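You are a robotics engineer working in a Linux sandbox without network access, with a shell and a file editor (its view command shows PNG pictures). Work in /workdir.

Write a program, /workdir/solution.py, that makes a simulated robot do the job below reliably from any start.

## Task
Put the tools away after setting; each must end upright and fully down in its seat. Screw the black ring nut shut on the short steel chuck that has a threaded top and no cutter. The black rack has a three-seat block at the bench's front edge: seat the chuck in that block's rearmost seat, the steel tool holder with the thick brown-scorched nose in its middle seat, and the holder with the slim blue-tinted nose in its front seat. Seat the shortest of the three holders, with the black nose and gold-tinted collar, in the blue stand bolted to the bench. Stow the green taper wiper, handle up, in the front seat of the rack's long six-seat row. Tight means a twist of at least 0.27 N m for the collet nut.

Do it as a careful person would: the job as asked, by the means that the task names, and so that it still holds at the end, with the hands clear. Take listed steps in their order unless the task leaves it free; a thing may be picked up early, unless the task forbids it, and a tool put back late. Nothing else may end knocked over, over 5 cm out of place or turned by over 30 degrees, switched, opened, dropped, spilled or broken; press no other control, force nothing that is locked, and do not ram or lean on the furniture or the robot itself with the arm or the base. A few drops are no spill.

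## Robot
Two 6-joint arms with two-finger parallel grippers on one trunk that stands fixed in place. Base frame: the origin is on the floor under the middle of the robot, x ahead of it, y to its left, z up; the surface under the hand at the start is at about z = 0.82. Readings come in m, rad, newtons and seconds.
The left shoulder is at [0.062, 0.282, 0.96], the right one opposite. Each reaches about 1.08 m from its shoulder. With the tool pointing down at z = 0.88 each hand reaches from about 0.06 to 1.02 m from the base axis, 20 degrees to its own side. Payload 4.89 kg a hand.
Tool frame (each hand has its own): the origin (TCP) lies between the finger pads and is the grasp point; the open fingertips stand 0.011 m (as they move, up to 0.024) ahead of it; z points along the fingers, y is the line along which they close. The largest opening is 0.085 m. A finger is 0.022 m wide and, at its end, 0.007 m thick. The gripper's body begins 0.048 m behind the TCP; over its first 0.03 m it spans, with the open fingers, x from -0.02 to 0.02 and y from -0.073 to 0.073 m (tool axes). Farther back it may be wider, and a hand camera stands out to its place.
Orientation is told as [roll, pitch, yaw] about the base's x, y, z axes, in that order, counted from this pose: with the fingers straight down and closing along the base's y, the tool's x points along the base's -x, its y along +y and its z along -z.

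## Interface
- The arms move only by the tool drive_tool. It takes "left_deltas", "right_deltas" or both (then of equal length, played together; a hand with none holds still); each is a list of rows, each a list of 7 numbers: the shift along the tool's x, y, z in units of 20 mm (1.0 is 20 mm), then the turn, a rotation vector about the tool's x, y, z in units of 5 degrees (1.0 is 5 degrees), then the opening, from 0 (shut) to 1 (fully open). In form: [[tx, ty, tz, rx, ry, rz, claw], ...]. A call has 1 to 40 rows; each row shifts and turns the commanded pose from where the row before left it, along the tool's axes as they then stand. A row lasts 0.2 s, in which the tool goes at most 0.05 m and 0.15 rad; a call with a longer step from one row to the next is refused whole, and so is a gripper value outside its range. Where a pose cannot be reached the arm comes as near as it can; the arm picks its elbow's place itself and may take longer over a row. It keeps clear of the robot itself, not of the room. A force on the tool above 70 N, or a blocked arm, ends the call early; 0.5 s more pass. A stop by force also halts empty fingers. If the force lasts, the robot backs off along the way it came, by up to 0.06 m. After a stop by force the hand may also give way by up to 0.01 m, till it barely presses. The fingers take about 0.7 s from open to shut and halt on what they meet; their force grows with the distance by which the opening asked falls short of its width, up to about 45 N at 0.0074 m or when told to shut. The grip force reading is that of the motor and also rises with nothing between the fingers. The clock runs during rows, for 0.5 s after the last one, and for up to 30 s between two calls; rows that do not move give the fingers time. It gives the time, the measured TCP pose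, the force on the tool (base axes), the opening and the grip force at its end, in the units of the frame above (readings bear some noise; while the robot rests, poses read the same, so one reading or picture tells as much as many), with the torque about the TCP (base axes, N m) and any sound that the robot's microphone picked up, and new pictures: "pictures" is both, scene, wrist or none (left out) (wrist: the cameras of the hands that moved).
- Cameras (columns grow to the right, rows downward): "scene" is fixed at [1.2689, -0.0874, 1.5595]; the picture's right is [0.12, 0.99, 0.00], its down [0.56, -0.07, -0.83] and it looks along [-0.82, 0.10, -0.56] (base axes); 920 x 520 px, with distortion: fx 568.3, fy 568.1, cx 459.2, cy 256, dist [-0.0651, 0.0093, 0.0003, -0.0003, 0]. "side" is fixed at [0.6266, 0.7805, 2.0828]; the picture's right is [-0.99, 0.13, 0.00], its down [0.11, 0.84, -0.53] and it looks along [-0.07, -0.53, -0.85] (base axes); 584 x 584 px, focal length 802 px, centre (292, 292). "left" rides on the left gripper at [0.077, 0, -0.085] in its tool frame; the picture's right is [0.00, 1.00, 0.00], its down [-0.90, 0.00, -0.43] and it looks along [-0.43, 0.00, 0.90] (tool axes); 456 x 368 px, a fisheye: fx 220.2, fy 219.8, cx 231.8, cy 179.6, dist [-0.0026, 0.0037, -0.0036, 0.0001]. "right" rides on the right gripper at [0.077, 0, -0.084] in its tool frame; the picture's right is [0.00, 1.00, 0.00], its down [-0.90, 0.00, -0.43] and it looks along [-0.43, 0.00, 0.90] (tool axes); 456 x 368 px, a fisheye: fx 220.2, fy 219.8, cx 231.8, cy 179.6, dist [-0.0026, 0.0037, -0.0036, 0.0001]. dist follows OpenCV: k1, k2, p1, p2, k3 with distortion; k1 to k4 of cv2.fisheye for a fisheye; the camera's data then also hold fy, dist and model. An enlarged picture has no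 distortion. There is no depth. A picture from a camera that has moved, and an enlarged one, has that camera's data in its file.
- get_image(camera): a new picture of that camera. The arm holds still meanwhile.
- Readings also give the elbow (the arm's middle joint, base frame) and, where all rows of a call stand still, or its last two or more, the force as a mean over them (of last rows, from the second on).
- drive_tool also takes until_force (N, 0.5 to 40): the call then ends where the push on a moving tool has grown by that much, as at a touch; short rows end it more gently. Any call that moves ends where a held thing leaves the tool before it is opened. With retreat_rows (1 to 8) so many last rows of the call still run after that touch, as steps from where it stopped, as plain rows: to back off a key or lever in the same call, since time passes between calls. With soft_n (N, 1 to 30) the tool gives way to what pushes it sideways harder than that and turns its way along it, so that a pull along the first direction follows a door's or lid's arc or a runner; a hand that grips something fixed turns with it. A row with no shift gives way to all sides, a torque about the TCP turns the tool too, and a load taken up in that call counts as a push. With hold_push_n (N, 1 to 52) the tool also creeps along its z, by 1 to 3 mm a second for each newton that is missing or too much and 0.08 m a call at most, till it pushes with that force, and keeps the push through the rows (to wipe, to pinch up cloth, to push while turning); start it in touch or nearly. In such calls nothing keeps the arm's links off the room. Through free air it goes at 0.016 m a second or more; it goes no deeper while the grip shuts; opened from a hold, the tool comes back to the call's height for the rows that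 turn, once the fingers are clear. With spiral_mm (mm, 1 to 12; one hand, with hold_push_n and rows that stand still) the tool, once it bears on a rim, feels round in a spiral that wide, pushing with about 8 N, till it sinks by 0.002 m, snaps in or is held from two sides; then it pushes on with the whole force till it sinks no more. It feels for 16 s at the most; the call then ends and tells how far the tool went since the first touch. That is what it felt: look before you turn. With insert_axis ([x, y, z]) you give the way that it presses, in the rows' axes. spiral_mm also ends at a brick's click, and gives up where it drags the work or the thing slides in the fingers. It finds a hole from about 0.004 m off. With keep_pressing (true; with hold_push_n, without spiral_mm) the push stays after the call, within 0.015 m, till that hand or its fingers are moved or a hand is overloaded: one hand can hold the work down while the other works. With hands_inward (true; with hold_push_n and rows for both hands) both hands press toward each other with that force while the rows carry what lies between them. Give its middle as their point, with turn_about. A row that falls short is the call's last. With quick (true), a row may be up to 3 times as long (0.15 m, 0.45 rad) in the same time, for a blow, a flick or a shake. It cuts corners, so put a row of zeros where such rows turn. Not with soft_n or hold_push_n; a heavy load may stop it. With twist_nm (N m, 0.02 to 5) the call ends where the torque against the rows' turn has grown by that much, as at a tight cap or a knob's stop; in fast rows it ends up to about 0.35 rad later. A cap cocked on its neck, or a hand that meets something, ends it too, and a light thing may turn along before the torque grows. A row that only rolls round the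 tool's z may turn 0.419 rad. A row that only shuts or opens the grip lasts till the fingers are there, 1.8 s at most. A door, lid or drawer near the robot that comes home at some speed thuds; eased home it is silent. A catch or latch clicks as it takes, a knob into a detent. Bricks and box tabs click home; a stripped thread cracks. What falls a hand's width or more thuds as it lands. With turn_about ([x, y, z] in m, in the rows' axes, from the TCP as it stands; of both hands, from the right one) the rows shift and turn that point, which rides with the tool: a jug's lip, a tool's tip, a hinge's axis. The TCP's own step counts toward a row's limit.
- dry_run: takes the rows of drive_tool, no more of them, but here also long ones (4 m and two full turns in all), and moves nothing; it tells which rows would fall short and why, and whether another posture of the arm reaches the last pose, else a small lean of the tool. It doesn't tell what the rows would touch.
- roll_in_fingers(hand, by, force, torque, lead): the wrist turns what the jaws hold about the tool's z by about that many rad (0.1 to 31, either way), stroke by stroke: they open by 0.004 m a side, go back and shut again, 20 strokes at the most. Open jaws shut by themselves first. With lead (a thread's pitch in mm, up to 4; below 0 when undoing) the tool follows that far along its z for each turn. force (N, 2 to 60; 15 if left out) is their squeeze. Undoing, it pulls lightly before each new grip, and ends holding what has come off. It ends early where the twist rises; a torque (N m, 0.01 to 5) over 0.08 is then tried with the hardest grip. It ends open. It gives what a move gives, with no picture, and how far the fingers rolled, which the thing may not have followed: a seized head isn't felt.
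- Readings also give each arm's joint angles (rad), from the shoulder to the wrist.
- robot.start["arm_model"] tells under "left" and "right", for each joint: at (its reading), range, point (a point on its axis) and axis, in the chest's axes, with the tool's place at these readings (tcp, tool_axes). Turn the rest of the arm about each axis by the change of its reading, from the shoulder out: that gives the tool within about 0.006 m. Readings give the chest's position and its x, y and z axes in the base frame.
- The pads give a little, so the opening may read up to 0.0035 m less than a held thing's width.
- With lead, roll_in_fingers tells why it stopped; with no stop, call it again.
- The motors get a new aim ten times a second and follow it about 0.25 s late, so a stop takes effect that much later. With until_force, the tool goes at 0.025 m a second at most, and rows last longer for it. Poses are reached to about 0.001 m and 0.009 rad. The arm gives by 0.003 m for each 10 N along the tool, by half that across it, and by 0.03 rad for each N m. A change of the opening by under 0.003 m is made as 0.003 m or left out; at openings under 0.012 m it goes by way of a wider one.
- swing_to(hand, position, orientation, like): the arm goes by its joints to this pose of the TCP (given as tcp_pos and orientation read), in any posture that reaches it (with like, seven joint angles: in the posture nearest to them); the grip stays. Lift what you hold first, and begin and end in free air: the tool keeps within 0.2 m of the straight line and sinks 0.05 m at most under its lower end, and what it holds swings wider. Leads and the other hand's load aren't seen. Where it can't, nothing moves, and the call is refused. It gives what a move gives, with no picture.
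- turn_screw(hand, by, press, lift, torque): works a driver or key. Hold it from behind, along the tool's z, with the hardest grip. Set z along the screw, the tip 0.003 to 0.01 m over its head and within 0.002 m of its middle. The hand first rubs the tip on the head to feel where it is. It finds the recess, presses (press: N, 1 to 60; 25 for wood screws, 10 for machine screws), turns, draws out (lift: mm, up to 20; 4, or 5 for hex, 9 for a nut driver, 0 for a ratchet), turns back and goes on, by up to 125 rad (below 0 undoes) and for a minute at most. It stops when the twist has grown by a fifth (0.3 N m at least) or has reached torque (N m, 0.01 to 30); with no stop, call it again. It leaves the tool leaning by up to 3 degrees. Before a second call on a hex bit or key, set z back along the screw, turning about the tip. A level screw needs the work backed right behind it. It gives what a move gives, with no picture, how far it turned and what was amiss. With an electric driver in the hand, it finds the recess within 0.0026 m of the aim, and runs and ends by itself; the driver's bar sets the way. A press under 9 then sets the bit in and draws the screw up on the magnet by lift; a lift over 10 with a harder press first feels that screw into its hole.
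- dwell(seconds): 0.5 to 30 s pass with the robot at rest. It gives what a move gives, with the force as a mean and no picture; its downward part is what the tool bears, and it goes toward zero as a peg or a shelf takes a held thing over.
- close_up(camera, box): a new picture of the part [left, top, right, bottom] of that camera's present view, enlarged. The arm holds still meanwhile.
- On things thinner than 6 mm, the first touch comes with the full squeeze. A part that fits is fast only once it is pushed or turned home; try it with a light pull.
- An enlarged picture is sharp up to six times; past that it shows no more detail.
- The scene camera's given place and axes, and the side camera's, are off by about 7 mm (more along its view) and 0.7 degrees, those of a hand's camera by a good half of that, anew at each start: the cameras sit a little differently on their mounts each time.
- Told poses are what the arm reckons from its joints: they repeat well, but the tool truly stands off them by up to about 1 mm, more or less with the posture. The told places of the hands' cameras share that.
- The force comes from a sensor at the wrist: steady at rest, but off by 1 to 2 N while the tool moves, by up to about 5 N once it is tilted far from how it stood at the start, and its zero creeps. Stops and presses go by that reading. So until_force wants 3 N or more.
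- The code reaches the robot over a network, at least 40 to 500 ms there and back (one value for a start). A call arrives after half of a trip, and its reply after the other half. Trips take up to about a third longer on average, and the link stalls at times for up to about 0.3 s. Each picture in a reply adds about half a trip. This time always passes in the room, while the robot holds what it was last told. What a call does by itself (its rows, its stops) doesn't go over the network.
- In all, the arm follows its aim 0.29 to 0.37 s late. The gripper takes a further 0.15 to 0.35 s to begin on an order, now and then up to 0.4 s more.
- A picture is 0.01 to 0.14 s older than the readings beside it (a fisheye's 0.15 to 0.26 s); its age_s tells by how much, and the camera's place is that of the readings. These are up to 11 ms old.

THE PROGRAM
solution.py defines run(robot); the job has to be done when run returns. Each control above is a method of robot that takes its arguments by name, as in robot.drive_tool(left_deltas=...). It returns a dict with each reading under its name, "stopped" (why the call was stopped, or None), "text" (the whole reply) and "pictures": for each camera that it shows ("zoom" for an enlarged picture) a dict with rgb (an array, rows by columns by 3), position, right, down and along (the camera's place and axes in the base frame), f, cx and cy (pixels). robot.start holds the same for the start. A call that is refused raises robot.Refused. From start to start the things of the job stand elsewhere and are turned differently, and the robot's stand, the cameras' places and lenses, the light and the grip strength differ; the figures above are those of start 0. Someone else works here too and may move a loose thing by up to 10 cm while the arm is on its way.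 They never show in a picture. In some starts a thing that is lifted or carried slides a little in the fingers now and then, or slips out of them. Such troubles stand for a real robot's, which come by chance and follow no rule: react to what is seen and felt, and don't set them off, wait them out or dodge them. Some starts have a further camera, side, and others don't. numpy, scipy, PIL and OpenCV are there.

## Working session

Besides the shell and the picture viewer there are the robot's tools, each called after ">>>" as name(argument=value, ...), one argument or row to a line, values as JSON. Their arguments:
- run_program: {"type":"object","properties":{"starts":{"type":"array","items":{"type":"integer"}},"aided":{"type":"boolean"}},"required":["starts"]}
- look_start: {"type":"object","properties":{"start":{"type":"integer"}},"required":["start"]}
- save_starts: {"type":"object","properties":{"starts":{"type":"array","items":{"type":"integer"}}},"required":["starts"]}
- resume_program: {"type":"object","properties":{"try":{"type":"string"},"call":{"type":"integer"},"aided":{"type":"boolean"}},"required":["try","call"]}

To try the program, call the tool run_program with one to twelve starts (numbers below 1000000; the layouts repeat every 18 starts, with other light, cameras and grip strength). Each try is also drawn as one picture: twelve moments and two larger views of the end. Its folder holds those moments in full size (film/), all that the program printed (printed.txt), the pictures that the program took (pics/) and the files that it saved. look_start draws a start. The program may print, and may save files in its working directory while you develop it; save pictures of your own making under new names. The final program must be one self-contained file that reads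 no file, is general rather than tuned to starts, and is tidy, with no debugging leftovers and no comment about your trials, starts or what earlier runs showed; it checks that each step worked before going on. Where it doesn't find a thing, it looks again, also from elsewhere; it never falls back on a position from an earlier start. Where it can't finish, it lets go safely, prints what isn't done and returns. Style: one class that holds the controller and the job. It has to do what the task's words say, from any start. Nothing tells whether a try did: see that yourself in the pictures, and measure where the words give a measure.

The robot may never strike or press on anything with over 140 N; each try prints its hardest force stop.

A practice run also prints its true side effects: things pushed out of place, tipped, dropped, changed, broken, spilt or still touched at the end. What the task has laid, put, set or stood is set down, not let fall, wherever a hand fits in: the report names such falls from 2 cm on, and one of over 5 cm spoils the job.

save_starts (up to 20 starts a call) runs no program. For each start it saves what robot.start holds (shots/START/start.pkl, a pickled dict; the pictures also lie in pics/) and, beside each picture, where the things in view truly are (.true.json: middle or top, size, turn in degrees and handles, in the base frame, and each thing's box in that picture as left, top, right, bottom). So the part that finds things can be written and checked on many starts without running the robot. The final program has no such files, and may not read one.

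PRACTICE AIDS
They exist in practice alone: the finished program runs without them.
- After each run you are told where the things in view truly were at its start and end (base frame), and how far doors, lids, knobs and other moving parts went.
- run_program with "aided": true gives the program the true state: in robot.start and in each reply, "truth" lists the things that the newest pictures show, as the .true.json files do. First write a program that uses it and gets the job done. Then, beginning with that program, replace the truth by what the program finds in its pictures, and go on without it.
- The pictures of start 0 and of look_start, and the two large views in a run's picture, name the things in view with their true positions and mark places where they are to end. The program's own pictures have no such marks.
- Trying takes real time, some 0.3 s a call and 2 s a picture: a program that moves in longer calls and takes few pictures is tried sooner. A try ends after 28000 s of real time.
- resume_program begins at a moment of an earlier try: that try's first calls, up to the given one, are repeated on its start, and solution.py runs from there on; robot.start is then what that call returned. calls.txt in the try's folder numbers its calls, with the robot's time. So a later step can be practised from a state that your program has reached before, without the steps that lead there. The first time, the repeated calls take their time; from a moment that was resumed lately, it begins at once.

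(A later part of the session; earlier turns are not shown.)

View /workdir/tmp/scene0.png

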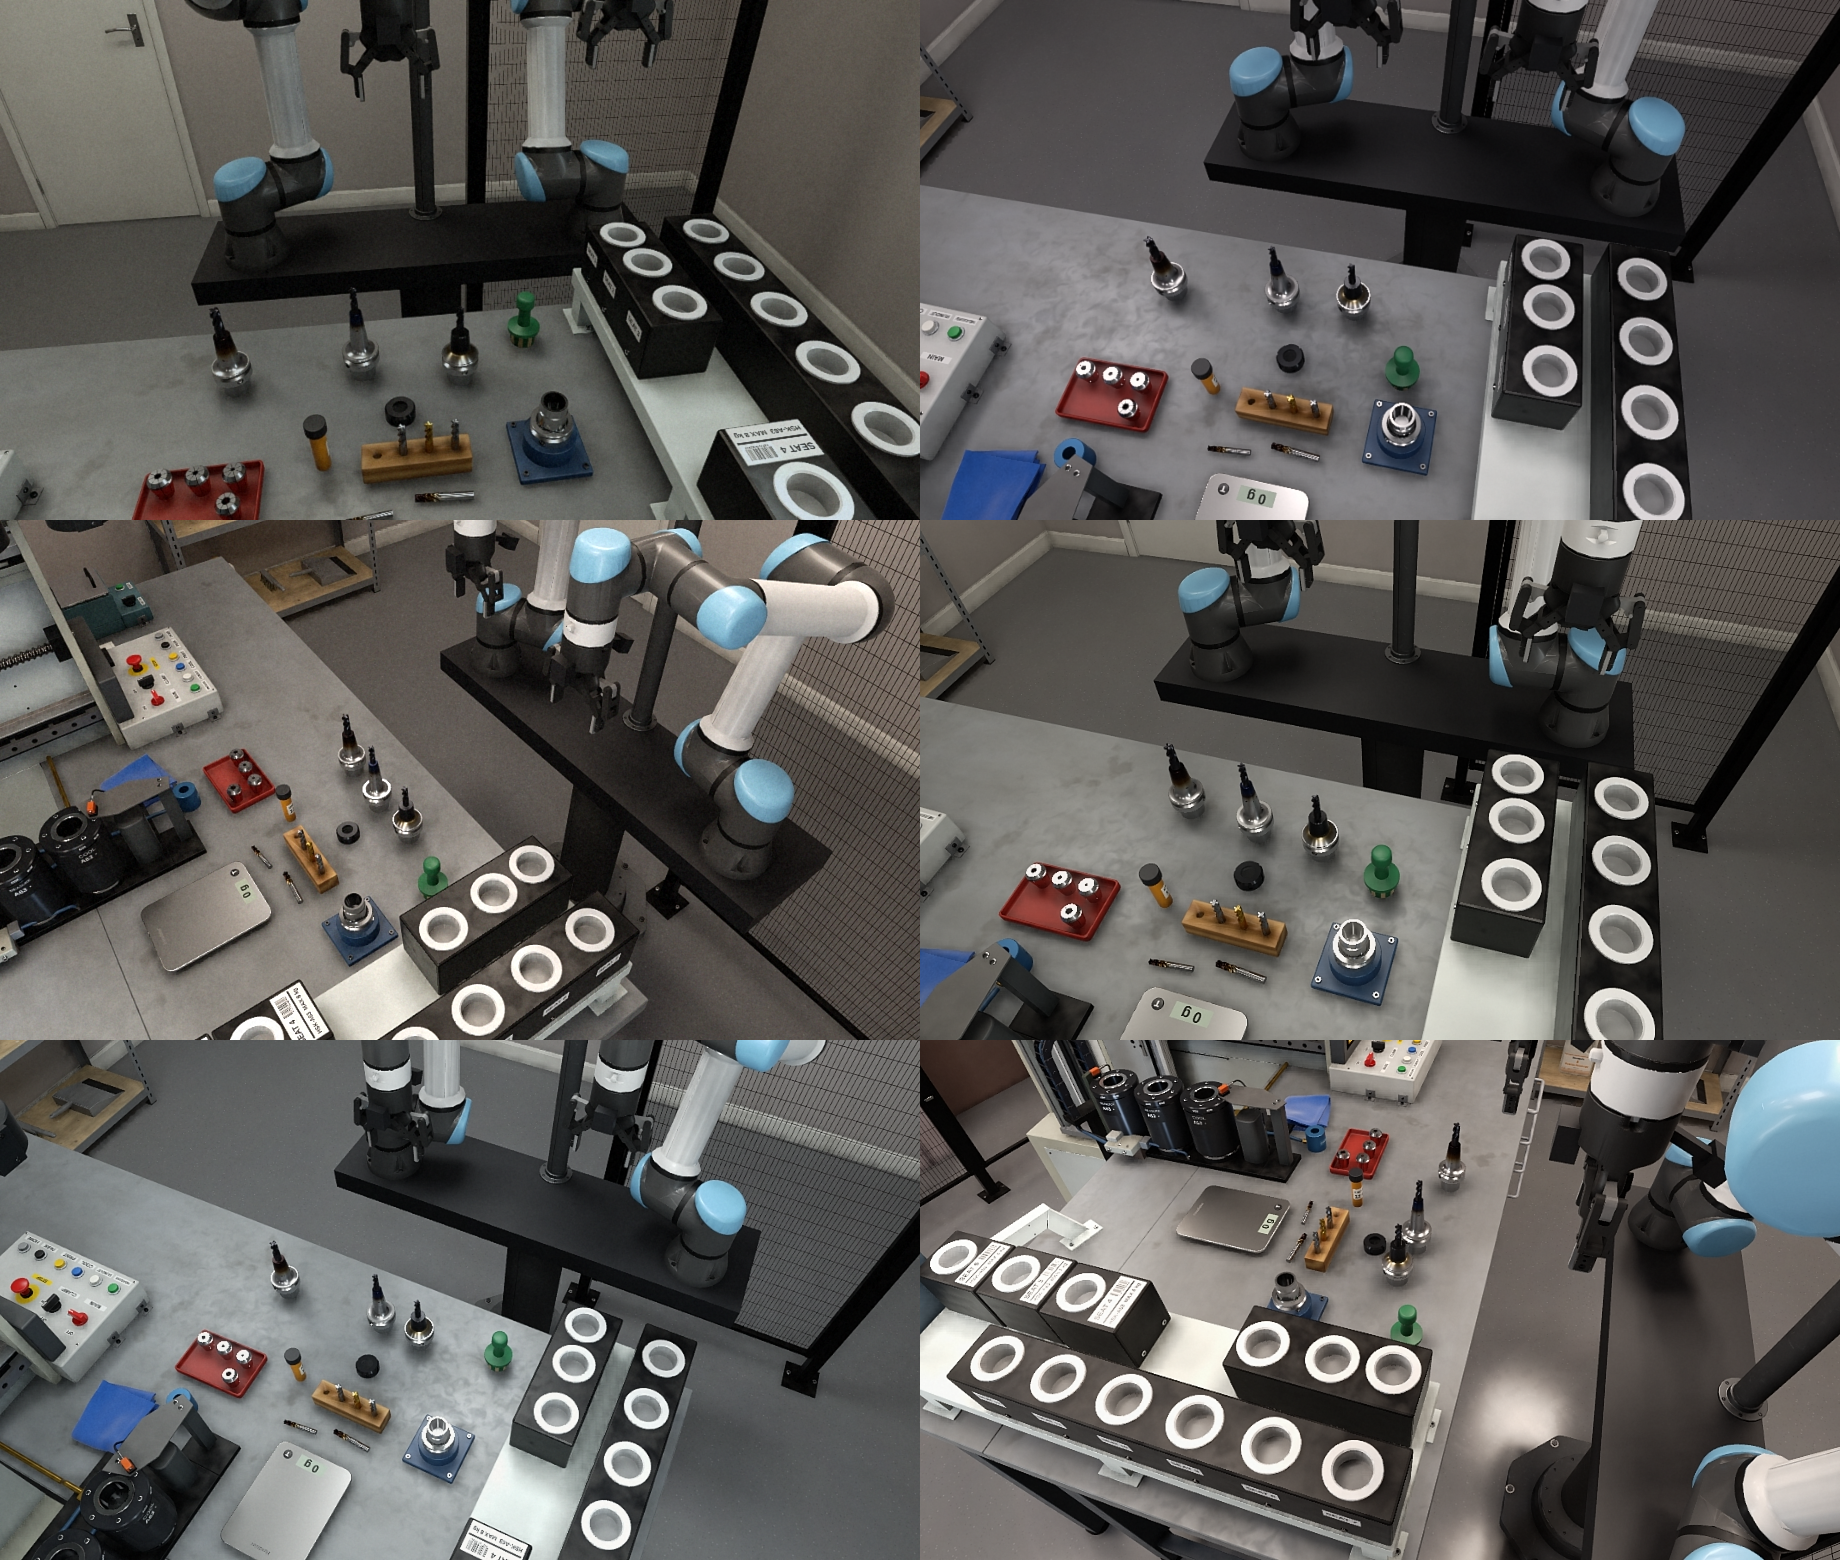

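View /workdir/tmp/scene1.png

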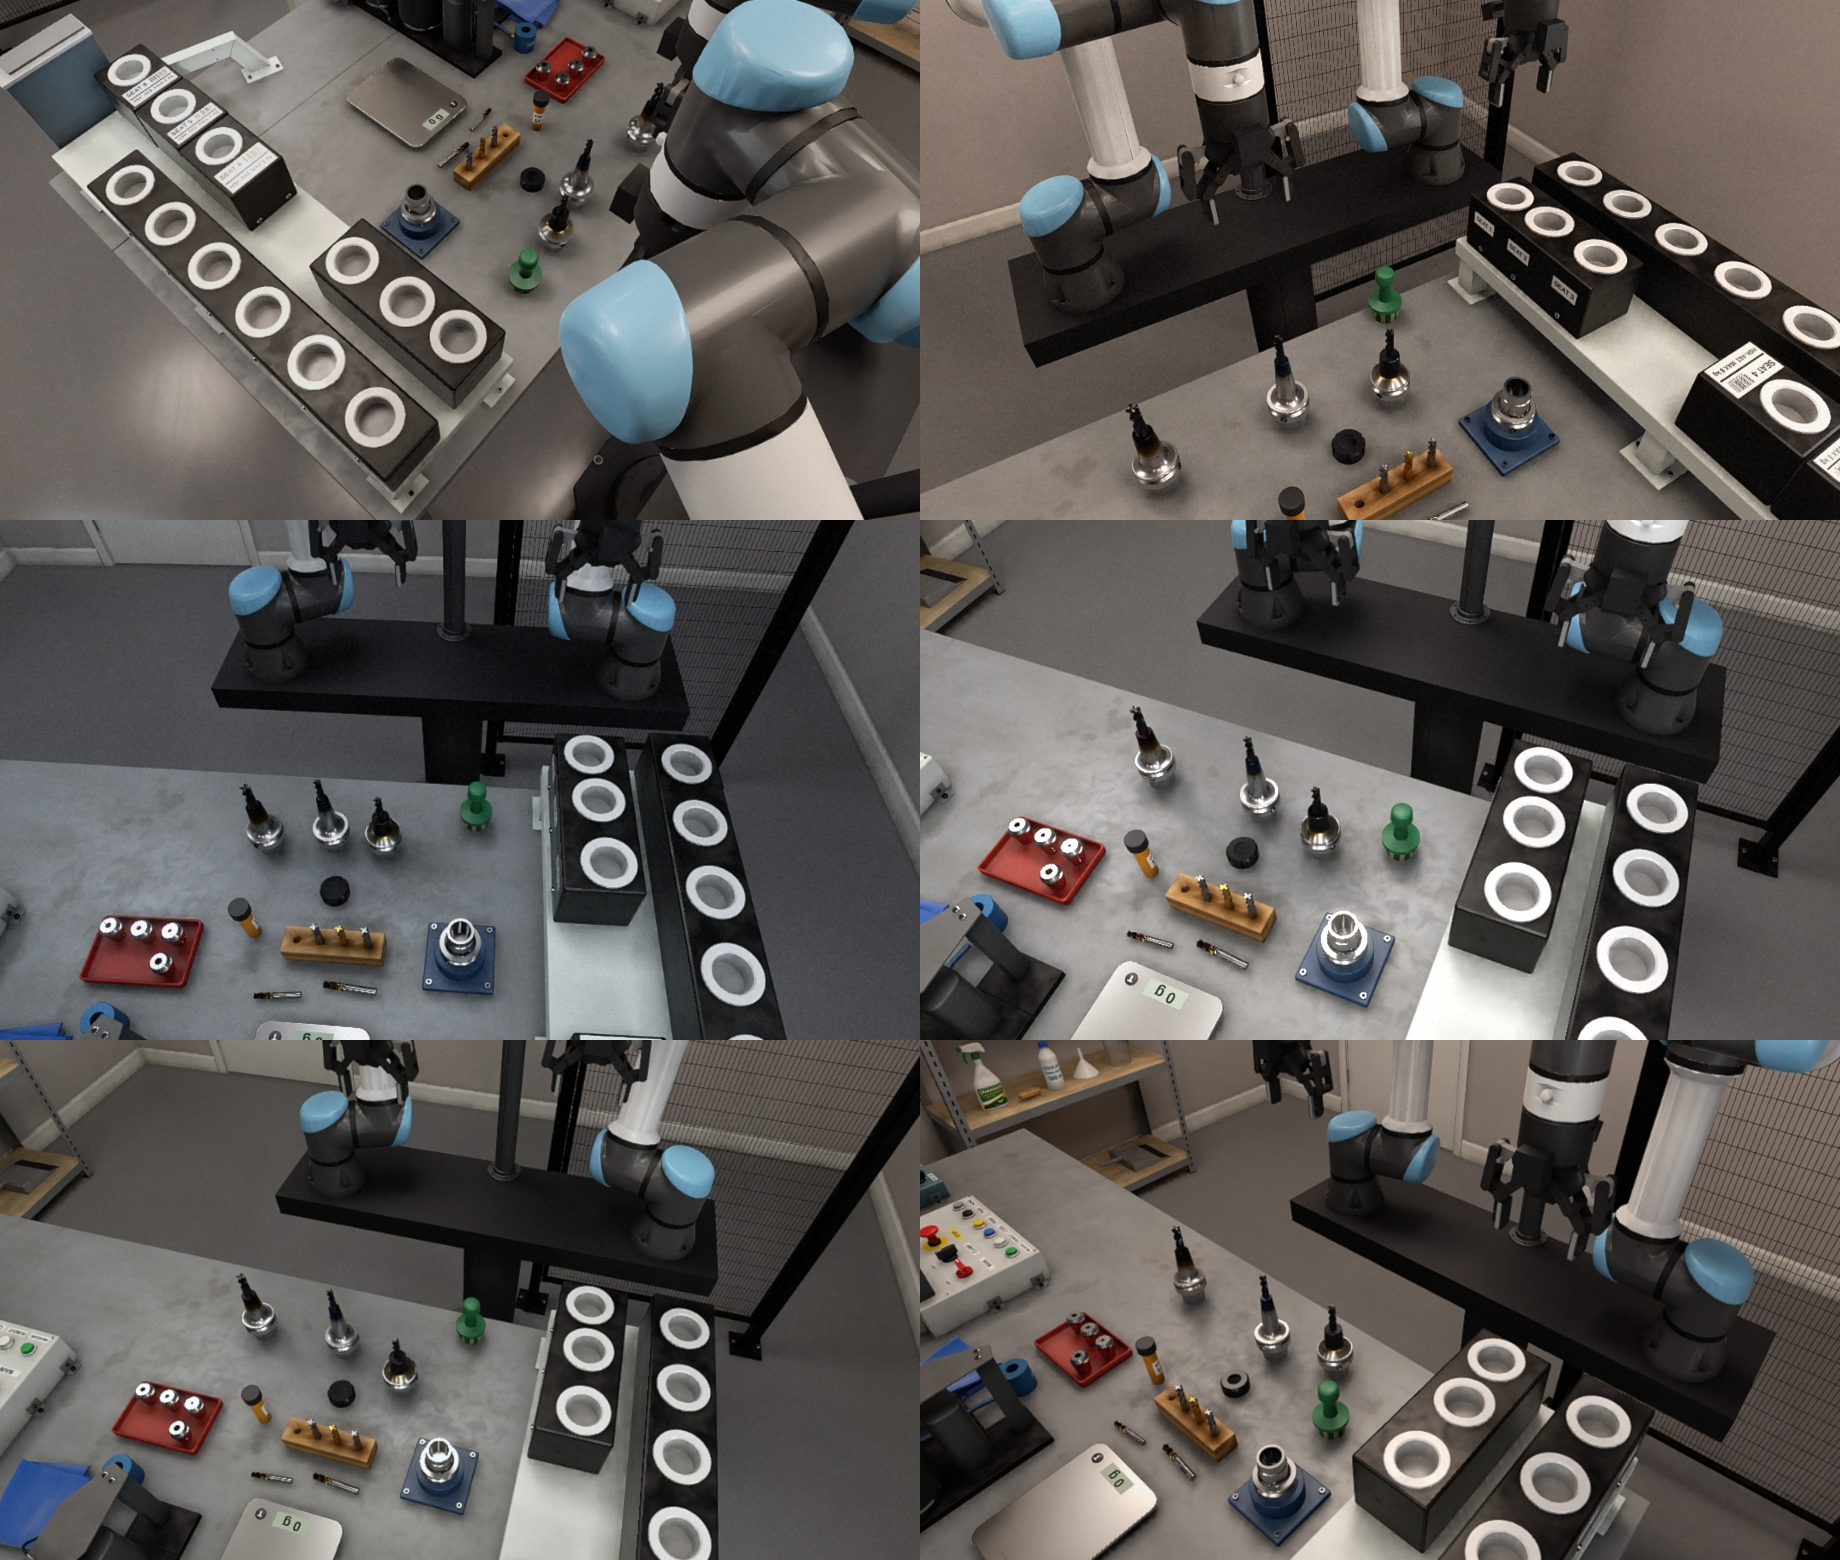

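View /workdir/tmp/scene2.png

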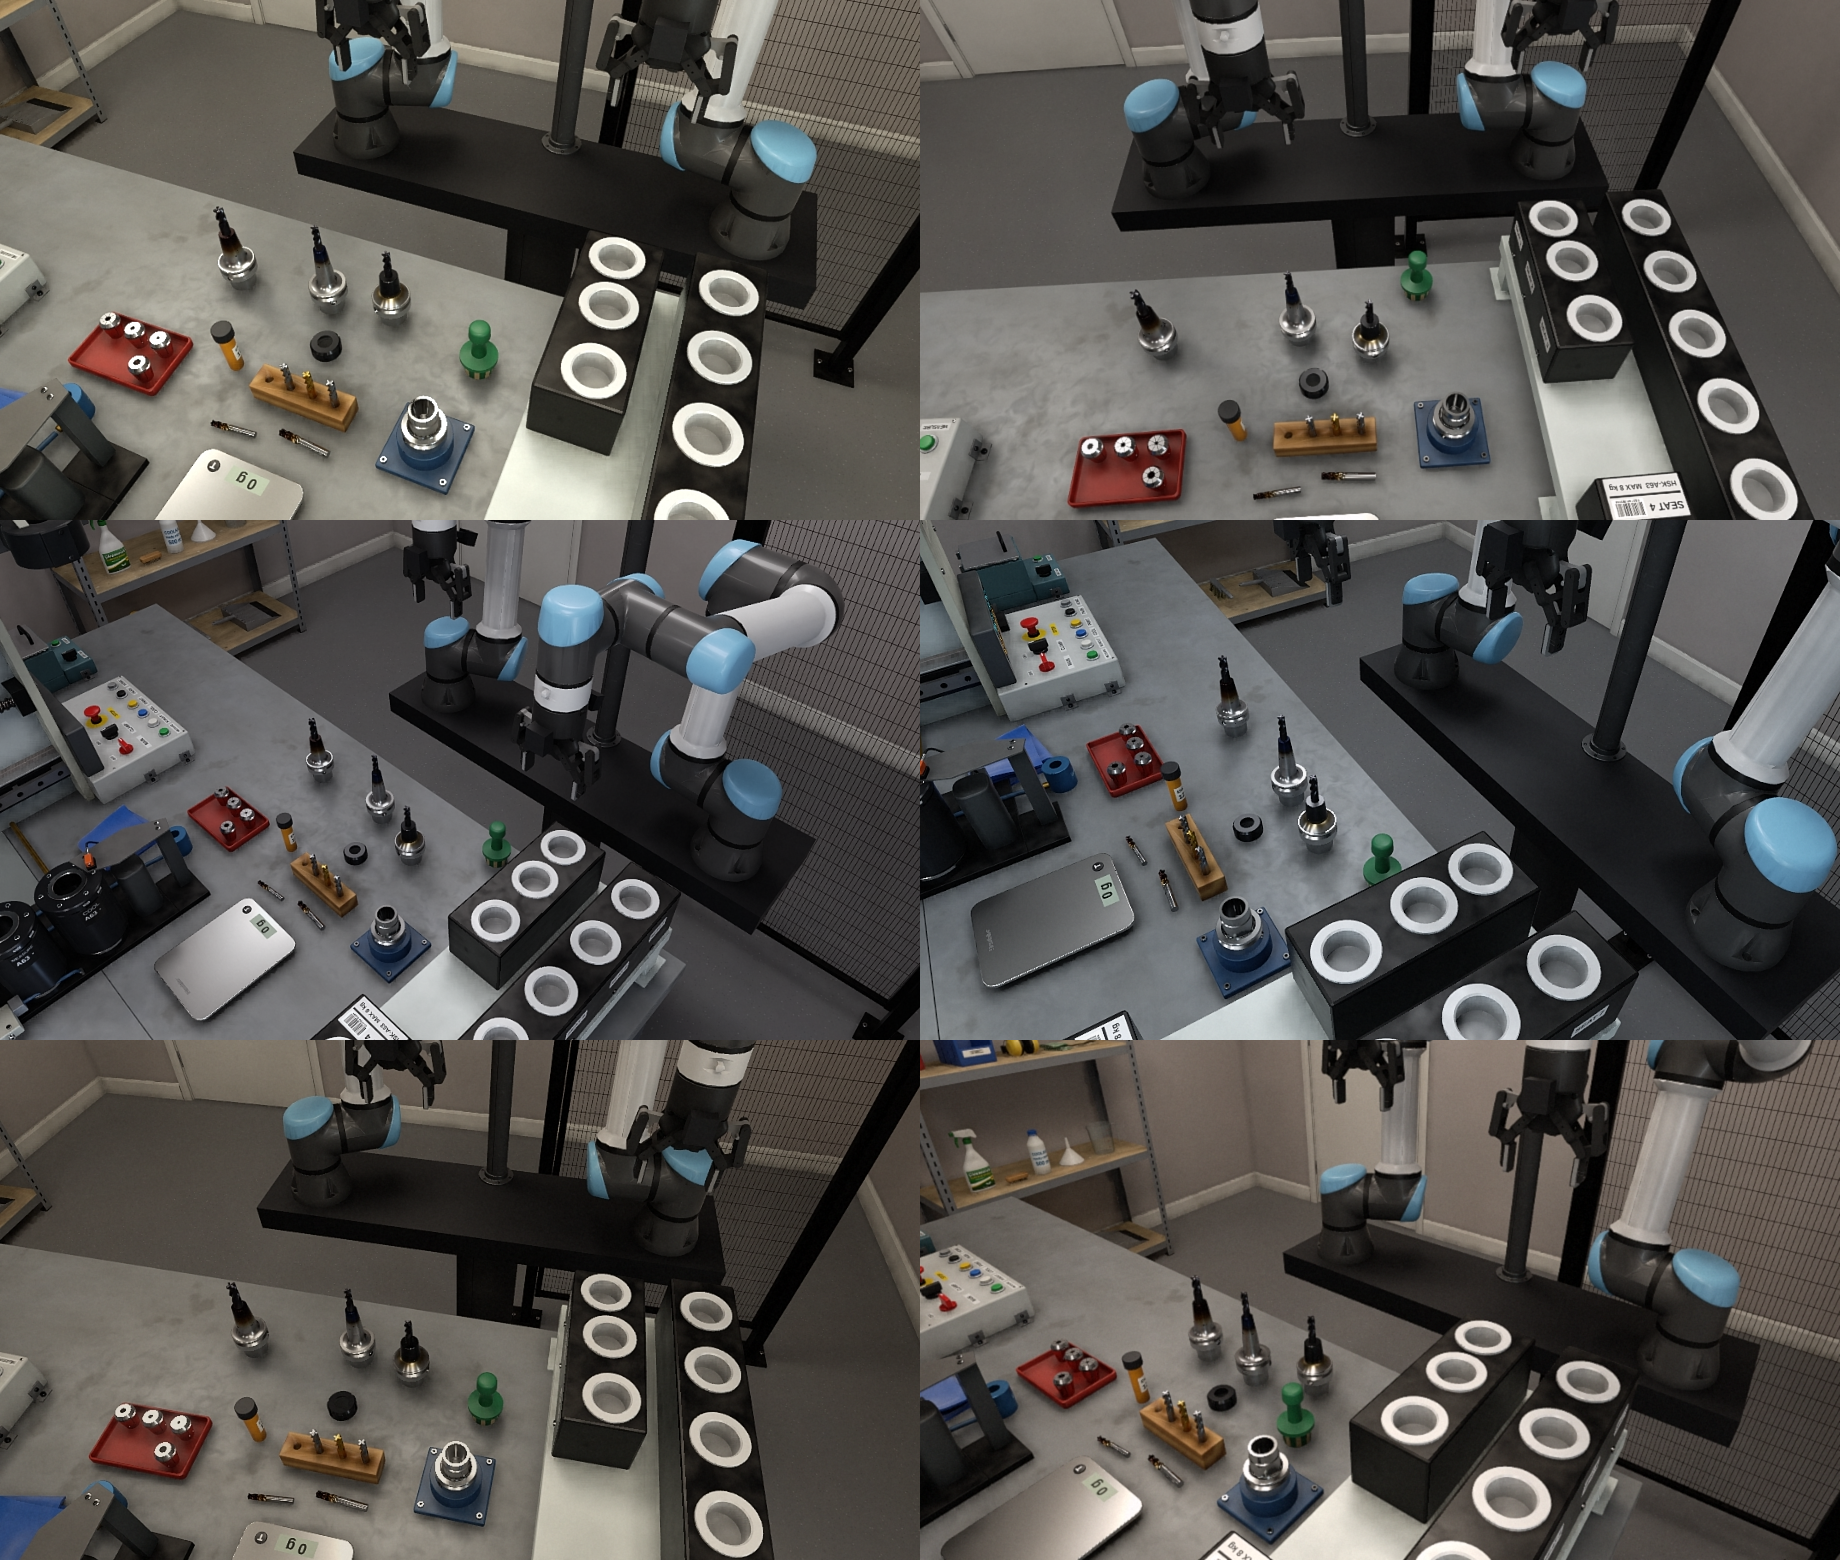

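```bash
cd /workdir; mkdir -p dev; cat > dev/base.py <<'E'
import numpy as np, cv2, pickle, time
from scipy.spatial.transform import Rotation as Rot
DOWN=np.diag([-1.,1.,-1.])
def ori(rpy): return Rot.from_euler('xyz',rpy).as_matrix()@DOWN
def rpy_of(R): return Rot.from_matrix(R@DOWN).as_euler('xyz')
def tool(yaw=0,tilt=0):
    return (Rot.from_euler('z',yaw,degrees=True)*Rot.from_euler('y',-tilt,degrees=True)).as_matrix()@DOWN
class Dev:
    def __init__(s,robot):
        s.r=robot; s.last=robot.start; s.claw={'left':1.,'right':1.}; s.n=0
    def pose(s,h): return np.array(s.last[h+'_tcp_pos']), ori(s.last[h+'_orientation'])
    def rows(s,h,p,R=None,step=0.04,turn=0.13):
        p0,R0=s.pose(h); R=R0 if R is None else R; p=np.array(p,float)
        rv=Rot.from_matrix(R0.T@R).as_rotvec()
        n=int(max(1,np.ceil(np.linalg.norm(p-p0)/step),np.ceil(np.linalg.norm(rv)/turn)))
        out=[]
        for i in range(n):
            Ri=R0@Rot.from_rotvec(rv*i/n).as_matrix()
            out.append([*map(float,Ri.T@(p-p0)/n/0.02),*map(float,np.degrees(rv/n)/5),s.claw[h]])
        return out
    def drive(s,h,rows,**k):
        for i in range(0,len(rows),40):
            s.last=s.r.drive_tool(**{h+'_deltas':rows[i:i+40]},**k)
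        return s.last
    def move(s,h,p,R=None,step=0.04,turn=0.13,**k):
        s.drive(h,s.rows(h,p,R,step,turn),**k); s.show(h,'move',p); return s.last
    def still(s,h,n=1,**k): return s.drive(h,[[0,0,0,0,0,0,s.claw[h]]]*n,**k)
    def grip(s,h,c,n=1):
        s.claw[h]=float(c); s.still(h,n); s.show(h,'grip')
    def show(s,h,tag,p=None):
        l=s.last
        print(tag,h,'t',l['clock'],'pos',l[h+'_tcp_pos'],'err',None if p is None else np.round((np.array(l[h+'_tcp_pos'])-p)*1000,1),'ori',l[h+'_orientation'],'F',l[h+'_contact_force'],'T',l[h+'_wrist_torque'],'gap',l[h+'_finger_gap'],'gf',l[h+'_grasp_force'],'stop',l['stopped'])
    def save(s,tag,rep):
        rep=dict(rep); rep['_last']={k:v for k,v in s.last.items() if k not in('pictures',)}
        pickle.dump(rep,open(f'{tag}.pkl','wb'))
    def pic(s,cam,tag):
        rep=s.r.get_image(camera=cam); s.save(tag,rep); return rep['pictures'][cam]
    def zoom(s,cam,box,tag):
        rep=s.r.close_up(camera=cam,box=[int(round(b)) for b in box]); s.save(tag,rep); return rep['pictures']['zoom']
def project(c,P):
    P=np.asarray(P,float); M=np.array([c['right'],c['down'],c['along']]); q=(P-c['position'])@M.T
    x,y,z=q[...,0],q[...,1],q[...,2]; fy=c.get('fy',c['f'])
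    if c.get('model')=='fisheye':
        r=np.hypot(x,y)+1e-12; t=np.arctan2(r,z); k=c['dist']; d=t*(1+k[0]*t**2+k[1]*t**4+k[2]*t**6+k[3]*t**8)
        u,v=x/r*d,y/r*d
    else:
        u,v=x/z,y/z
        if 'dist' in c:
            k1,k2,p1,p2,k3=c['dist']; r2=u*u+v*v; g=1+k1*r2+k2*r2**2+k3*r2**3
            u,v=u*g+2*p1*u*v+p2*(r2+2*u*u),v*g+p1*(r2+2*v*v)+2*p2*u*v
    return np.stack([c['cx']+c['f']*u,c['cy']+fy*v],-1)
E
cat > dev/e1.py <<'E'
def run(robot):
    d=Dev(robot)
    print([a for a in dir(robot) if not a.startswith('_')])
    print(robot.start.get('truth'))
    # side views of the holders
    h='right'
    d.move(h,[0.42,-0.27,1.10],tool(0,25))
    print(d.last['text'])
    c=d.pic(h,'a0')
    for i,P in enumerate([(0.523,-0.378,0.907),(0.513,-0.161,0.912),(0.546,0.008,0.897)]):
        d.move(h,[P[0]-0.12,P[1],1.02],tool(0,40))
        c=d.pic(h,f'h{i}')
        u,v=project(c,P)
        z=d.zoom(h,[u-75,v-90,u+75,v+90],f'h{i}z')
        print({k:(v if k!='rgb' else v.shape) for k,v in z.items()})
        print(d.last['text'])
    d.move(h,[0.5,0.0,1.1],tool(0,0))
    d.move(h,[0.62,-0.10,1.05],tool(0,0))
    c=d.pic(h,'nut'); u,v=project(c,[0.62,-0.1,0.84]); z=d.zoom(h,[u-38,v-31,u+38,v+31],'nutz')
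    d.move(h,[0.45,-0.3,1.2],tool(0,0))
    h='left'
    d.move(h,[0.55,0.31,1.15],tool(0,0))
    c=d.pic(h,'rack'); u,v=project(c,[0.549,0.311,1.008]); z=d.zoom(h,[u-57,v-46,u+57,v+46],'rackz')
    d.move(h,[0.66,0.12,1.15],tool(0,0))
    d.move(h,[0.66,0.12,1.0],tool(0,20))
    c=d.pic(h,'chuck'); u,v=project(c,[0.72,0.12,0.88]); z=d.zoom(h,[u-70,v-70,u+70,v+70],'chuckz')
    d.move(h,[0.42,0.138,1.05],tool(0,20))
    c=d.pic(h,'wiper'); u,v=project(c,[0.467,0.138,0.873]); z=d.zoom(h,[u-60,v-60,u+60,v+60],'wiperz')
    for cam,P in (('scene',(0.72,0.12,0.88)),('scene',(0.513,-0.161,0.912)),('scene',(0.523,-0.378,0.907)),('scene',(0.546,0.008,0.897)),('scene',(0.467,0.138,0.873))):
        u,v=project(robot.start['pictures'][cam],P); z=d.zoom(cam,[u-77,v-60,u+77,v+60],'s%d'%u)
        print({k:(v if k!='rgb' else v.shape) for k,v in z.items()})
E
cat dev/base.py dev/e1.py > solution.py
```

```text
(no output)
```

>>> run_program(
  starts=[0],
  aided=true,
)

```text
start 0: the program ran to its end; ended at 28 s after 31 calls; force stops 0; side effects: none; picture: runs/002_start0/film.png
truly, at the start (base frame, m): collet chuck middle [0.72, 0.12, 0.882], turned -90.0 degrees; taper wiper middle [0.467, 0.138, 0.873], turned 21.0 degrees; rack seat 7 top [0.47, 0.455, 1.008], turned -90.0 degrees; rack seat 3 top [0.654, 0.317, 1.008], turned -90.0 degrees; tool holder middle [0.523, -0.378, 0.907], turned 161.0 degrees; rack seat 2 top [0.549, 0.311, 1.008], turned -90.0 degrees; tool holder middle [0.513, -0.161, 0.912], turned 80.0 degrees; rack seat 1 top [0.462, 0.303, 1.008], turned -90.0 degrees; tool holder middle [0.546, 0.008, 0.897], turned 134.0 degrees; assembly stand top [0.72, 0.12, 0.832], turned -90.0 degrees
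truly, at the end (base frame, m): collet chuck middle [0.72, 0.12, 0.882], turned -90.0 degrees; taper wiper middle [0.467, 0.138, 0.873], turned 21.0 degrees; rack seat 7 top [0.47, 0.455, 1.008], turned -90.0 degrees; rack seat 3 top [0.654, 0.317, 1.008], turned -90.0 degrees; tool holder middle [0.523, -0.378, 0.907], turned 161.0 degrees; rack seat 2 top [0.549, 0.311, 1.008], turned -90.0 degrees; tool holder middle [0.513, -0.161, 0.912], turned 80.0 degrees; rack seat 1 top [0.462, 0.303, 1.008], turned -90.0 degrees; tool holder middle [0.546, 0.008, 0.897], turned 134.0 degrees; assembly stand top [0.72, 0.12, 0.832], turned -90.0 degrees; collet nut middle [0.62, -0.1, 0.831], turned -90.0 degrees; 12 mm end mill middle [0.72, -0.023, 0.869], turned -90.0 degrees; tube cap middle [0.7, -0.22, 0.906], turned -90.0 degrees; 12 mm end mill middle [0.72, -0.061, 0.869], turned -70.0 degrees; 12 mm end mill middle [0.72, -0.099, 0.869], turned -50.0 degrees; end mill block middle [0.72, -0.08, 0.838], turned -90.0 degrees
on: [-0.0001, -0.0, 0.96]
chest axes: [[1.0, 0.0, 0.0], [0.0, 1.0, 0.0], [0.0, 0.0, 1.0]]
move right t 11.1 pos [0.4992, -0.0007, 1.1014] err [-0.8 -0.7  1.4] ori [0.004, 0.0, 0.002] F [0.2, -0.2, -0.2] T [0.02, 0.03, 0.01] gap 0.0852 gf 0.0 stop None
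move right t 12.8 pos [0.6215, -0.0998, 1.0497] err [ 1.5  0.2 -0.3] ori [0.004, 0.002, 0.002] F [-0.1, 0.5, 0.1] T [-0.07, 0.0, 0.0] gap 0.0852 gf 0.1 stop None
move right t 15.8 pos [0.4489, -0.2994, 1.2] err [-1.1  0.6  0. ] ori [-0.007, 0.0, 0.002] F [0.1, 0.4, 0.4] T [-0.05, 0.02, 0.0] gap 0.0852 gf 0.0 stop None
move left t 17.7 pos [0.5502, 0.311, 1.1501] err [0.2 1.  0.1] ori [0.0, 0.004, -0.002] F [0.1, 0.1, 0.4] T [-0.03, -0.01, 0.0] gap 0.0852 gf 0.1 stop None
move left t 20.9 pos [0.661, 0.1208, 1.1504] err [1.  0.8 0.4] ori [0.0, 0.0, -0.001] F [-0.2, 0.2, -0.2] T [-0.03, -0.03, -0.01] gap 0.0852 gf 0.0 stop None
move left t 23.3 pos [0.6601, 0.1193, 0.9992] err [ 0.1 -0.7 -0.8] ori [-0.003, -0.351, 0.002] F [-0.2, 0.5, 0.1] T [-0.05, -0.06, -0.01] gap 0.0852 gf 0.1 stop None
move left t 26.0 pos [0.4198, 0.1373, 1.0498] err [-0.2 -0.7 -0.2] ori [0.004, -0.353, 0.0] F [-0.2, 0.7, 0.1] T [-0.06, -0.05, -0.03] gap 0.0852 gf 0.1 stop None
{'position': array([ 1.2689, -0.0874,  1.5595]), 'right': array([0.1234, 0.9924, 0.    ]), 'down': array([ 0.5552, -0.069 , -0.8288]), 'along': array([-0.8225,  0.1023, -0.5595]), 'f': 2386.2, 'cx': 68.7, 'cy': -429.6, 'age_s': 0.044, 'rgb': (518, 920, 3)}
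{'position': array([ 1.2689, -0.0874,  1.5595]), 'right': array([0.1234, 0.9924, 0.    ]), 'down': array([ 0.5552, -0.069 , -0.8288]), 'along': array([-0.8225,  0.1023, -0.5595]), 'f': 2425.5, 'cx': 873.9, 'cy': -47.1, 'age_s': 0.039, 'rgb': (518, 920, 3)}
{'position': array([ 1.2689, -0.0874,  1.5595]), 'right': array([0.1234, 0.9924, 0.    ]), 'down': array([ 0.5552, -0.069 , -0.8288]), 'along': array([-0.8225,  0.1023, -0.5595]), 'f': 2386.2, 'cx': 1421.1, 'cy': -113.9, 'age_s': 0.023, 'rgb': (518, 920, 3)}
{'position': array([ 1.2689, -0.0874,  1.5595]), 'right': array([0.1234, 0.9924, 0.    ]), 'down': array([ 0.5552, -0.069 , -0.8288]), 'along': array([-0.8225,  0.1023, -0.5595]), 'f': 2434.2, 'cx': 447.8, 'cy': -94.3, 'age_s': 0.031, 'rgb': (518, 920, 3)}
{'position': array([ 1.2689, -0.0874,  1.5595]), 'right': array([0.1234, 0.9924, 0.    ]), 'down': array([ 0.5552, -0.069 , -0.8288]), 'along': array([-0.8225,  0.1023, -0.5595]), 'f': 2434.2, 'cx': 171.7, 'cy': 8.4, 'age_s': 0.025, 'rgb': (518, 920, 3)}
```

```bash
cd /workdir; ls runs runs/002_start0 runs/002_start0/*/; cat runs/002_start0/printed.txt | cut -c1-1500 | head -70; cat runs/002_start0/calls.txt | cut -c1-200 | head
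```

```text
runs:
002_start0

runs/002_start0:
a0.pkl
calls.txt
chuck.pkl
chuckz.pkl
film
film.png
h0.pkl
h0z.pkl
h1.pkl
h1z.pkl
h2.pkl
h2z.pkl
nut.pkl
nutz.pkl
pics
printed.txt
rack.pkl
rackz.pkl
s233.pkl
s362.pkl
s462.pkl
s525.pkl
s550.pkl
solution.py
wiper.pkl
wiperz.pkl

runs/002_start0/film/:
00_0s.png
01_0s.png
02_6s.png
03_6s.png
04_13s.png
05_13s.png
06_18s.png
07_18s.png
08_23s.png
09_23s.png
10_28s.png
11_28s.png

runs/002_start0/pics/:
000_left.json
000_left.png
000_right.json
000_right.png
000_scene.json
000_scene.png
000_side.json
000_side.png
002_right.json
002_right.png
004_right.json
004_right.png
005_zoom.json
005_zoom.png
008_right.json
008_right.png
009_zoom.json
009_zoom.png
011_right.json
011_right.png
012_zoom.json
012_zoom.png
016_right.json
016_right.png
017_zoom.json
017_zoom.png
020_left.json
020_left.png
022_zoom.json
022_zoom.png
026_left.json
026_left.png
027_zoom.json
027_zoom.png
029_left.json
029_left.png
030_zoom.json
030_zoom.png
031_zoom.json
031_zoom.png
032_zoom.json
032_zoom.png
033_zoom.json
033_zoom.png
034_zoom.json
034_zoom.png
035_zoom.json
035_zoom.png
['Refused', 'start']
[{'name': 'collet chuck', 'centre': [0.72, 0.12, 0.882], 'size': [0.063, 0.063, 0.098], 'yaw': -90.0, 'tilt': 0, 'foot_top_z': [0.833, 0.931]}, {'name': 'taper wiper', 'centre': [0.467, 0.138, 0.873], 'size': [0.06, 0.06, 0.107], 'yaw': 21.0, 'tilt': 0, 'foot_top_z': [0.82, 0.927]}, {'name': 'rack seat 7', 'top': [0.47, 0.455, 1.008], 'size': [0.051, 0.051], 'yaw': -90.0}, {'name': 'rack seat 3', 'top': [0.654, 0.317, 1.008], 'size': [0.051, 0.051], 'yaw': -90.0}, {'name': 'tool holder', 'centre': [0.523, -0.378, 0.907], 'size': [0.063, 0.063, 0.174], 'yaw': 161.0, 'tilt': 0, 'foot_top_z': [0.82, 0.994]}, {'name': 'rack seat 2', 'top': [0.549, 0.311, 1.008],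 'size': [0.051, 0.051], 'yaw': -90.0}, {'name': 'tool holder', 'centre': [0.513, -0.161, 0.912], 'size': [0.063, 0.063, 0.185], 'yaw': 80.0, 'tilt': 0, 'foot_top_z': [0.82, 1.005]}, {'name': 'rack seat 1', 'top': [0.462, 0.303, 1.008], 'size': [0.051, 0.051], 'yaw': -90.0}, {'name': 'tool holder', 'centre': [0.546, 0.008, 0.897], 'size': [0.063, 0.063, 0.154], 'yaw': 134.0, 'tilt': 0, 'foot_top_z': [0.82, 0.974]}, {'name': 'assembly stand', 'top': [0.72, 0.12, 0.832], 'size': [0.051, 0.051], 'yaw': -90.0}]
move right t 2.3 pos [0.4194, -0.2697, 1.1003] err [-0.6  0.3  0.3] ori [0.002, -0.436, -0.002] F [1.3, -0.3, 0.3] T [0.02, 0.2, 0.03] gap 0.0852 gf 0.1 stop None
clock: 2.3
left_tcp_pos: [0.3756, 0.2889, 1.3128]
left_orientation: [0.0, 0.0, -0.002]
left_contact_force: [0.0, -0.2, -0.4]
left_wrist_torque: [0.02, 0.01, 0.0]
left_finger_gap: 0.0852
left_grasp_force: 0.2
left_joint angles: [-0.01, -0.307, 0.0, 1.374, 1.065, 1.571, -0.01]
left_elbow: [-0.0688, 0.4119, 1.3651]
right_tcp_pos: [0.4194, -0.2697, 1.1003]
right_orientation: [0.002, -0.436, -0.002]
right_contact_force: [1.3, -0.3, 0.3]
right_wrist_torque: [0.02, 0.2, 0.03]
right_finger_gap: 0.0852
right_grasp_force: 0.1
right_joint angles: [0.061, -0.525, 0.0, 2.224, 2.133, 1.595, 0.058]
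right_elbow: [-0.154, -0.4259, 1.328]
right joints allow a turn about the tool's z of: [2.967, -2.967]
chest position: [-0.0001, -0.0, 0.96]
chest axes: [[1.0, -0.0001, 0.0], [0.0001, 1.0, 0.0], [0.0, 0.0, 1.0]]
move right t 4.0 pos [0.4039, -0.3775, 1.02] err [0.9 0.5 0. ] ori [0.0, -0.702, 0.003] F [1.5, -0.9, 0.4] T [0.06, 0.22, 0.1] gap 0.0852 gf 0.0 stop None
{'position': array([ 0.2901, -0.3789,  1.0356]), 'right': array([-3.e-04,  1.e+00,  0.e+00]), 'down': array([4.133e-01, 1.000e-04, 9.106e-01]), 'along': array([ 9.106e-01,  3.000e-04, -4.133e-01]), 'f': 498.7, 'cx': 227.4, 'cy': 278.0, 'age_s': 0.221, 'rgb': (456, 456, 3)}
clock: 4.0
left_tcp_pos: [0.3754, 0.2887, 1.3129]
left_orientation: [0.0, 0.0, -0.002]
left_contact_force: [0.0, 0.2, 0.1]
left_wrist_torque: [-0.03, 0.01, 0.0]
left_finger_gap: 0.0852
left_grasp_force: 0.0
left_joint angles: [-0.01, -0.307, 0.0, 1.374, 1.066, 1.571, -0.01]
left_elbow: [-0.0688, 0.4119, 1.3651]
right_tcp_pos: [0.4039, -0.3775, 1.02]
right_orientation: [0.0, -0.702, 0.003]
right_contact_force: [1.5, -0.9, 0.4]
right_wrist_torque: [0.06, 0.22, 0.1]
right_finger_gap: 0.0852
right_grasp_force: 0.0
right_joint angles: [-0.552, -0.873, 0.0, 2.667, 2.416, 1.223, -0.443]
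right_elbow: [-0.214, -0.243, 1.2329]
right joints allow a turn about the tool's z of: [3.491, -2.618]
chest position: [-0.0002, -0.0001, 0.96]
chest axes: [[1.0, 0.0, 0.0001], [0.0, 1.0, 0.0001], [-0.0001, -0.0001, 1.0]]
move right t 6.5 pos [0.3934, -0.1608, 1.0194] err [ 0.4  0.2 -0.6] ori [-0.003, -0.696, 0.0] F [1.7, -1.0, 0.4] T [0.1, 0.22, 0.11] gap 0.0852 gf 0.0 stop None
{'position': array([ 0.2799, -0.1622,  1.0349]), 'right': array([ 2.6e-03,  1.0e+00, -8.0e-04]), 'down': array([ 4.160e-01, -3.000e-04,  9.093e-01]), 'along': array([ 0.9093, -0.0028, -0.416 ]), 'f': 500.0, 'cx': 224.4, 'cy': 263.8, 'age_s': 0.221, 'rgb': (456, 456, 3)}
clock: 6.5
left_tcp_pos: [0.3754, 0.2888, 1.313]
left_orientation: [0.0, 0.0, -0.002]
left_contact_force: [-0.4, -0.2, 0.1]
left_wrist_torque: [0.02, -0.05, -0.01]
left_finger_gap: 0.0852
left_grasp_force: 0.0
left_joint angles: [-0.01, -0.307, 0.0, 1.374, 1.066, 1.571, -0.01]
left_elbow: [-0.0688, 0.4119, 1.3651]
right_tcp_pos: [0.3934, -0.1608, 1.0194]
right_orientation: [-0.003, -0.696, 0.0]
right_contact_force: [1.7, -1.0, 0.4]
right_wrist_torque: [0.1, 0.22, 0.11]
right_finger_gap: 0.0852
right_grasp_force: 0.0
right_joint angles: [0.531, -0.284, 0.0, 2.456, 2.793, 1.906, 0.424]
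right_elbow: [-0.047, -0.475, 1.3682]
right joints allow a turn about the tool's z of: [2.618, -3.491]
chest position: [-0.0001, -0.0001, 0.96]
chest axes: [[1.0, 0.0001, 0.0001], [-0.0001, 1.0, 0.0001], [-0.0001, -0.0001, 1.0]]
move right t 8.7 pos [0.4258, 0.0081, 1.0194] err [-0.2  0.1 -0.6] ori [-0.005, -0.695, 0.0] F [1.8, -1.2, 0.3] T [0.1, 0.21, 0.12] gap 0.0852 gf 0.0 stop None
{'position': array([0.3121, 0.0069, 1.0354]), 'right': array([ 0.0024,  1.    , -0.0012]), 'down': array([ 0.4159, -0.    ,  0.9094]), 'along': array([ 0.9094, -0.0027, -0.4159]), 'f': 495.5, 'cx': 224.4, 'cy': 292.0, 'age_s': 0.218, 'rgb': (456, 456, 3)}
clock: 8.7
1 2.3 s drive_tool
2 2.4 s get_image
3 4.0 s drive_tool
4 4.2 s get_image
5 4.5 s close_up
6 6.5 s drive_tool
7 6.6 s get_image
8 6.8 s close_up
9 8.7 s drive_tool
10 8.8 s get_image
```

```bash
cd /workdir; cat > dev/mont.py <<'E'
import sys, cv2, numpy as np, pickle
def load(f):
    if f.endswith('.pkl'):
        d=pickle.load(open(f,'rb')); p=list(d['pictures'].values())[0]; return np.ascontiguousarray(p['rgb'][...,::-1])
    return cv2.imread(f)
def mont(ims,out,cols=3,H=456,labels=None):
    ims=[cv2.resize(i,(int(i.shape[1]*H/i.shape[0]),H),interpolation=cv2.INTER_CUBIC if i.shape[0]<H else cv2.INTER_AREA) for i in ims]
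    if labels:
        for i,l in zip(ims,labels): cv2.putText(i,l,(3,14),0,0.45,(0,255,255),1)
    rows=[np.hstack(ims[i:i+cols]) for i in range(0,len(ims),cols)]
    W=max(r.shape[1] for r in rows)
    cv2.imwrite(out,np.vstack([np.pad(r,((0,0),(0,W-r.shape[1]),(0,0))) for r in rows]))
if __name__=='__main__':
    mont([load(f) for f in sys.argv[4:]],sys.argv[1],int(sys.argv[2]),int(sys.argv[3]),[f.split('/')[-1] for f in sys.argv[4:]])
E
R=runs/002_start0; python3 dev/mont.py tmp/m.png 3 520 $R/h0z.pkl $R/h1z.pkl $R/h2z.pkl $R/nutz.pkl $R/chuckz.pkl $R/wiperz.pkl; python3 dev/mont.py tmp/m2.png 3 400 $R/rack.pkl $R/rackz.pkl $R/h1.pkl $R/nut.pkl $R/chuck.pkl $R/s550.pkl
```

```text
(no output)
```

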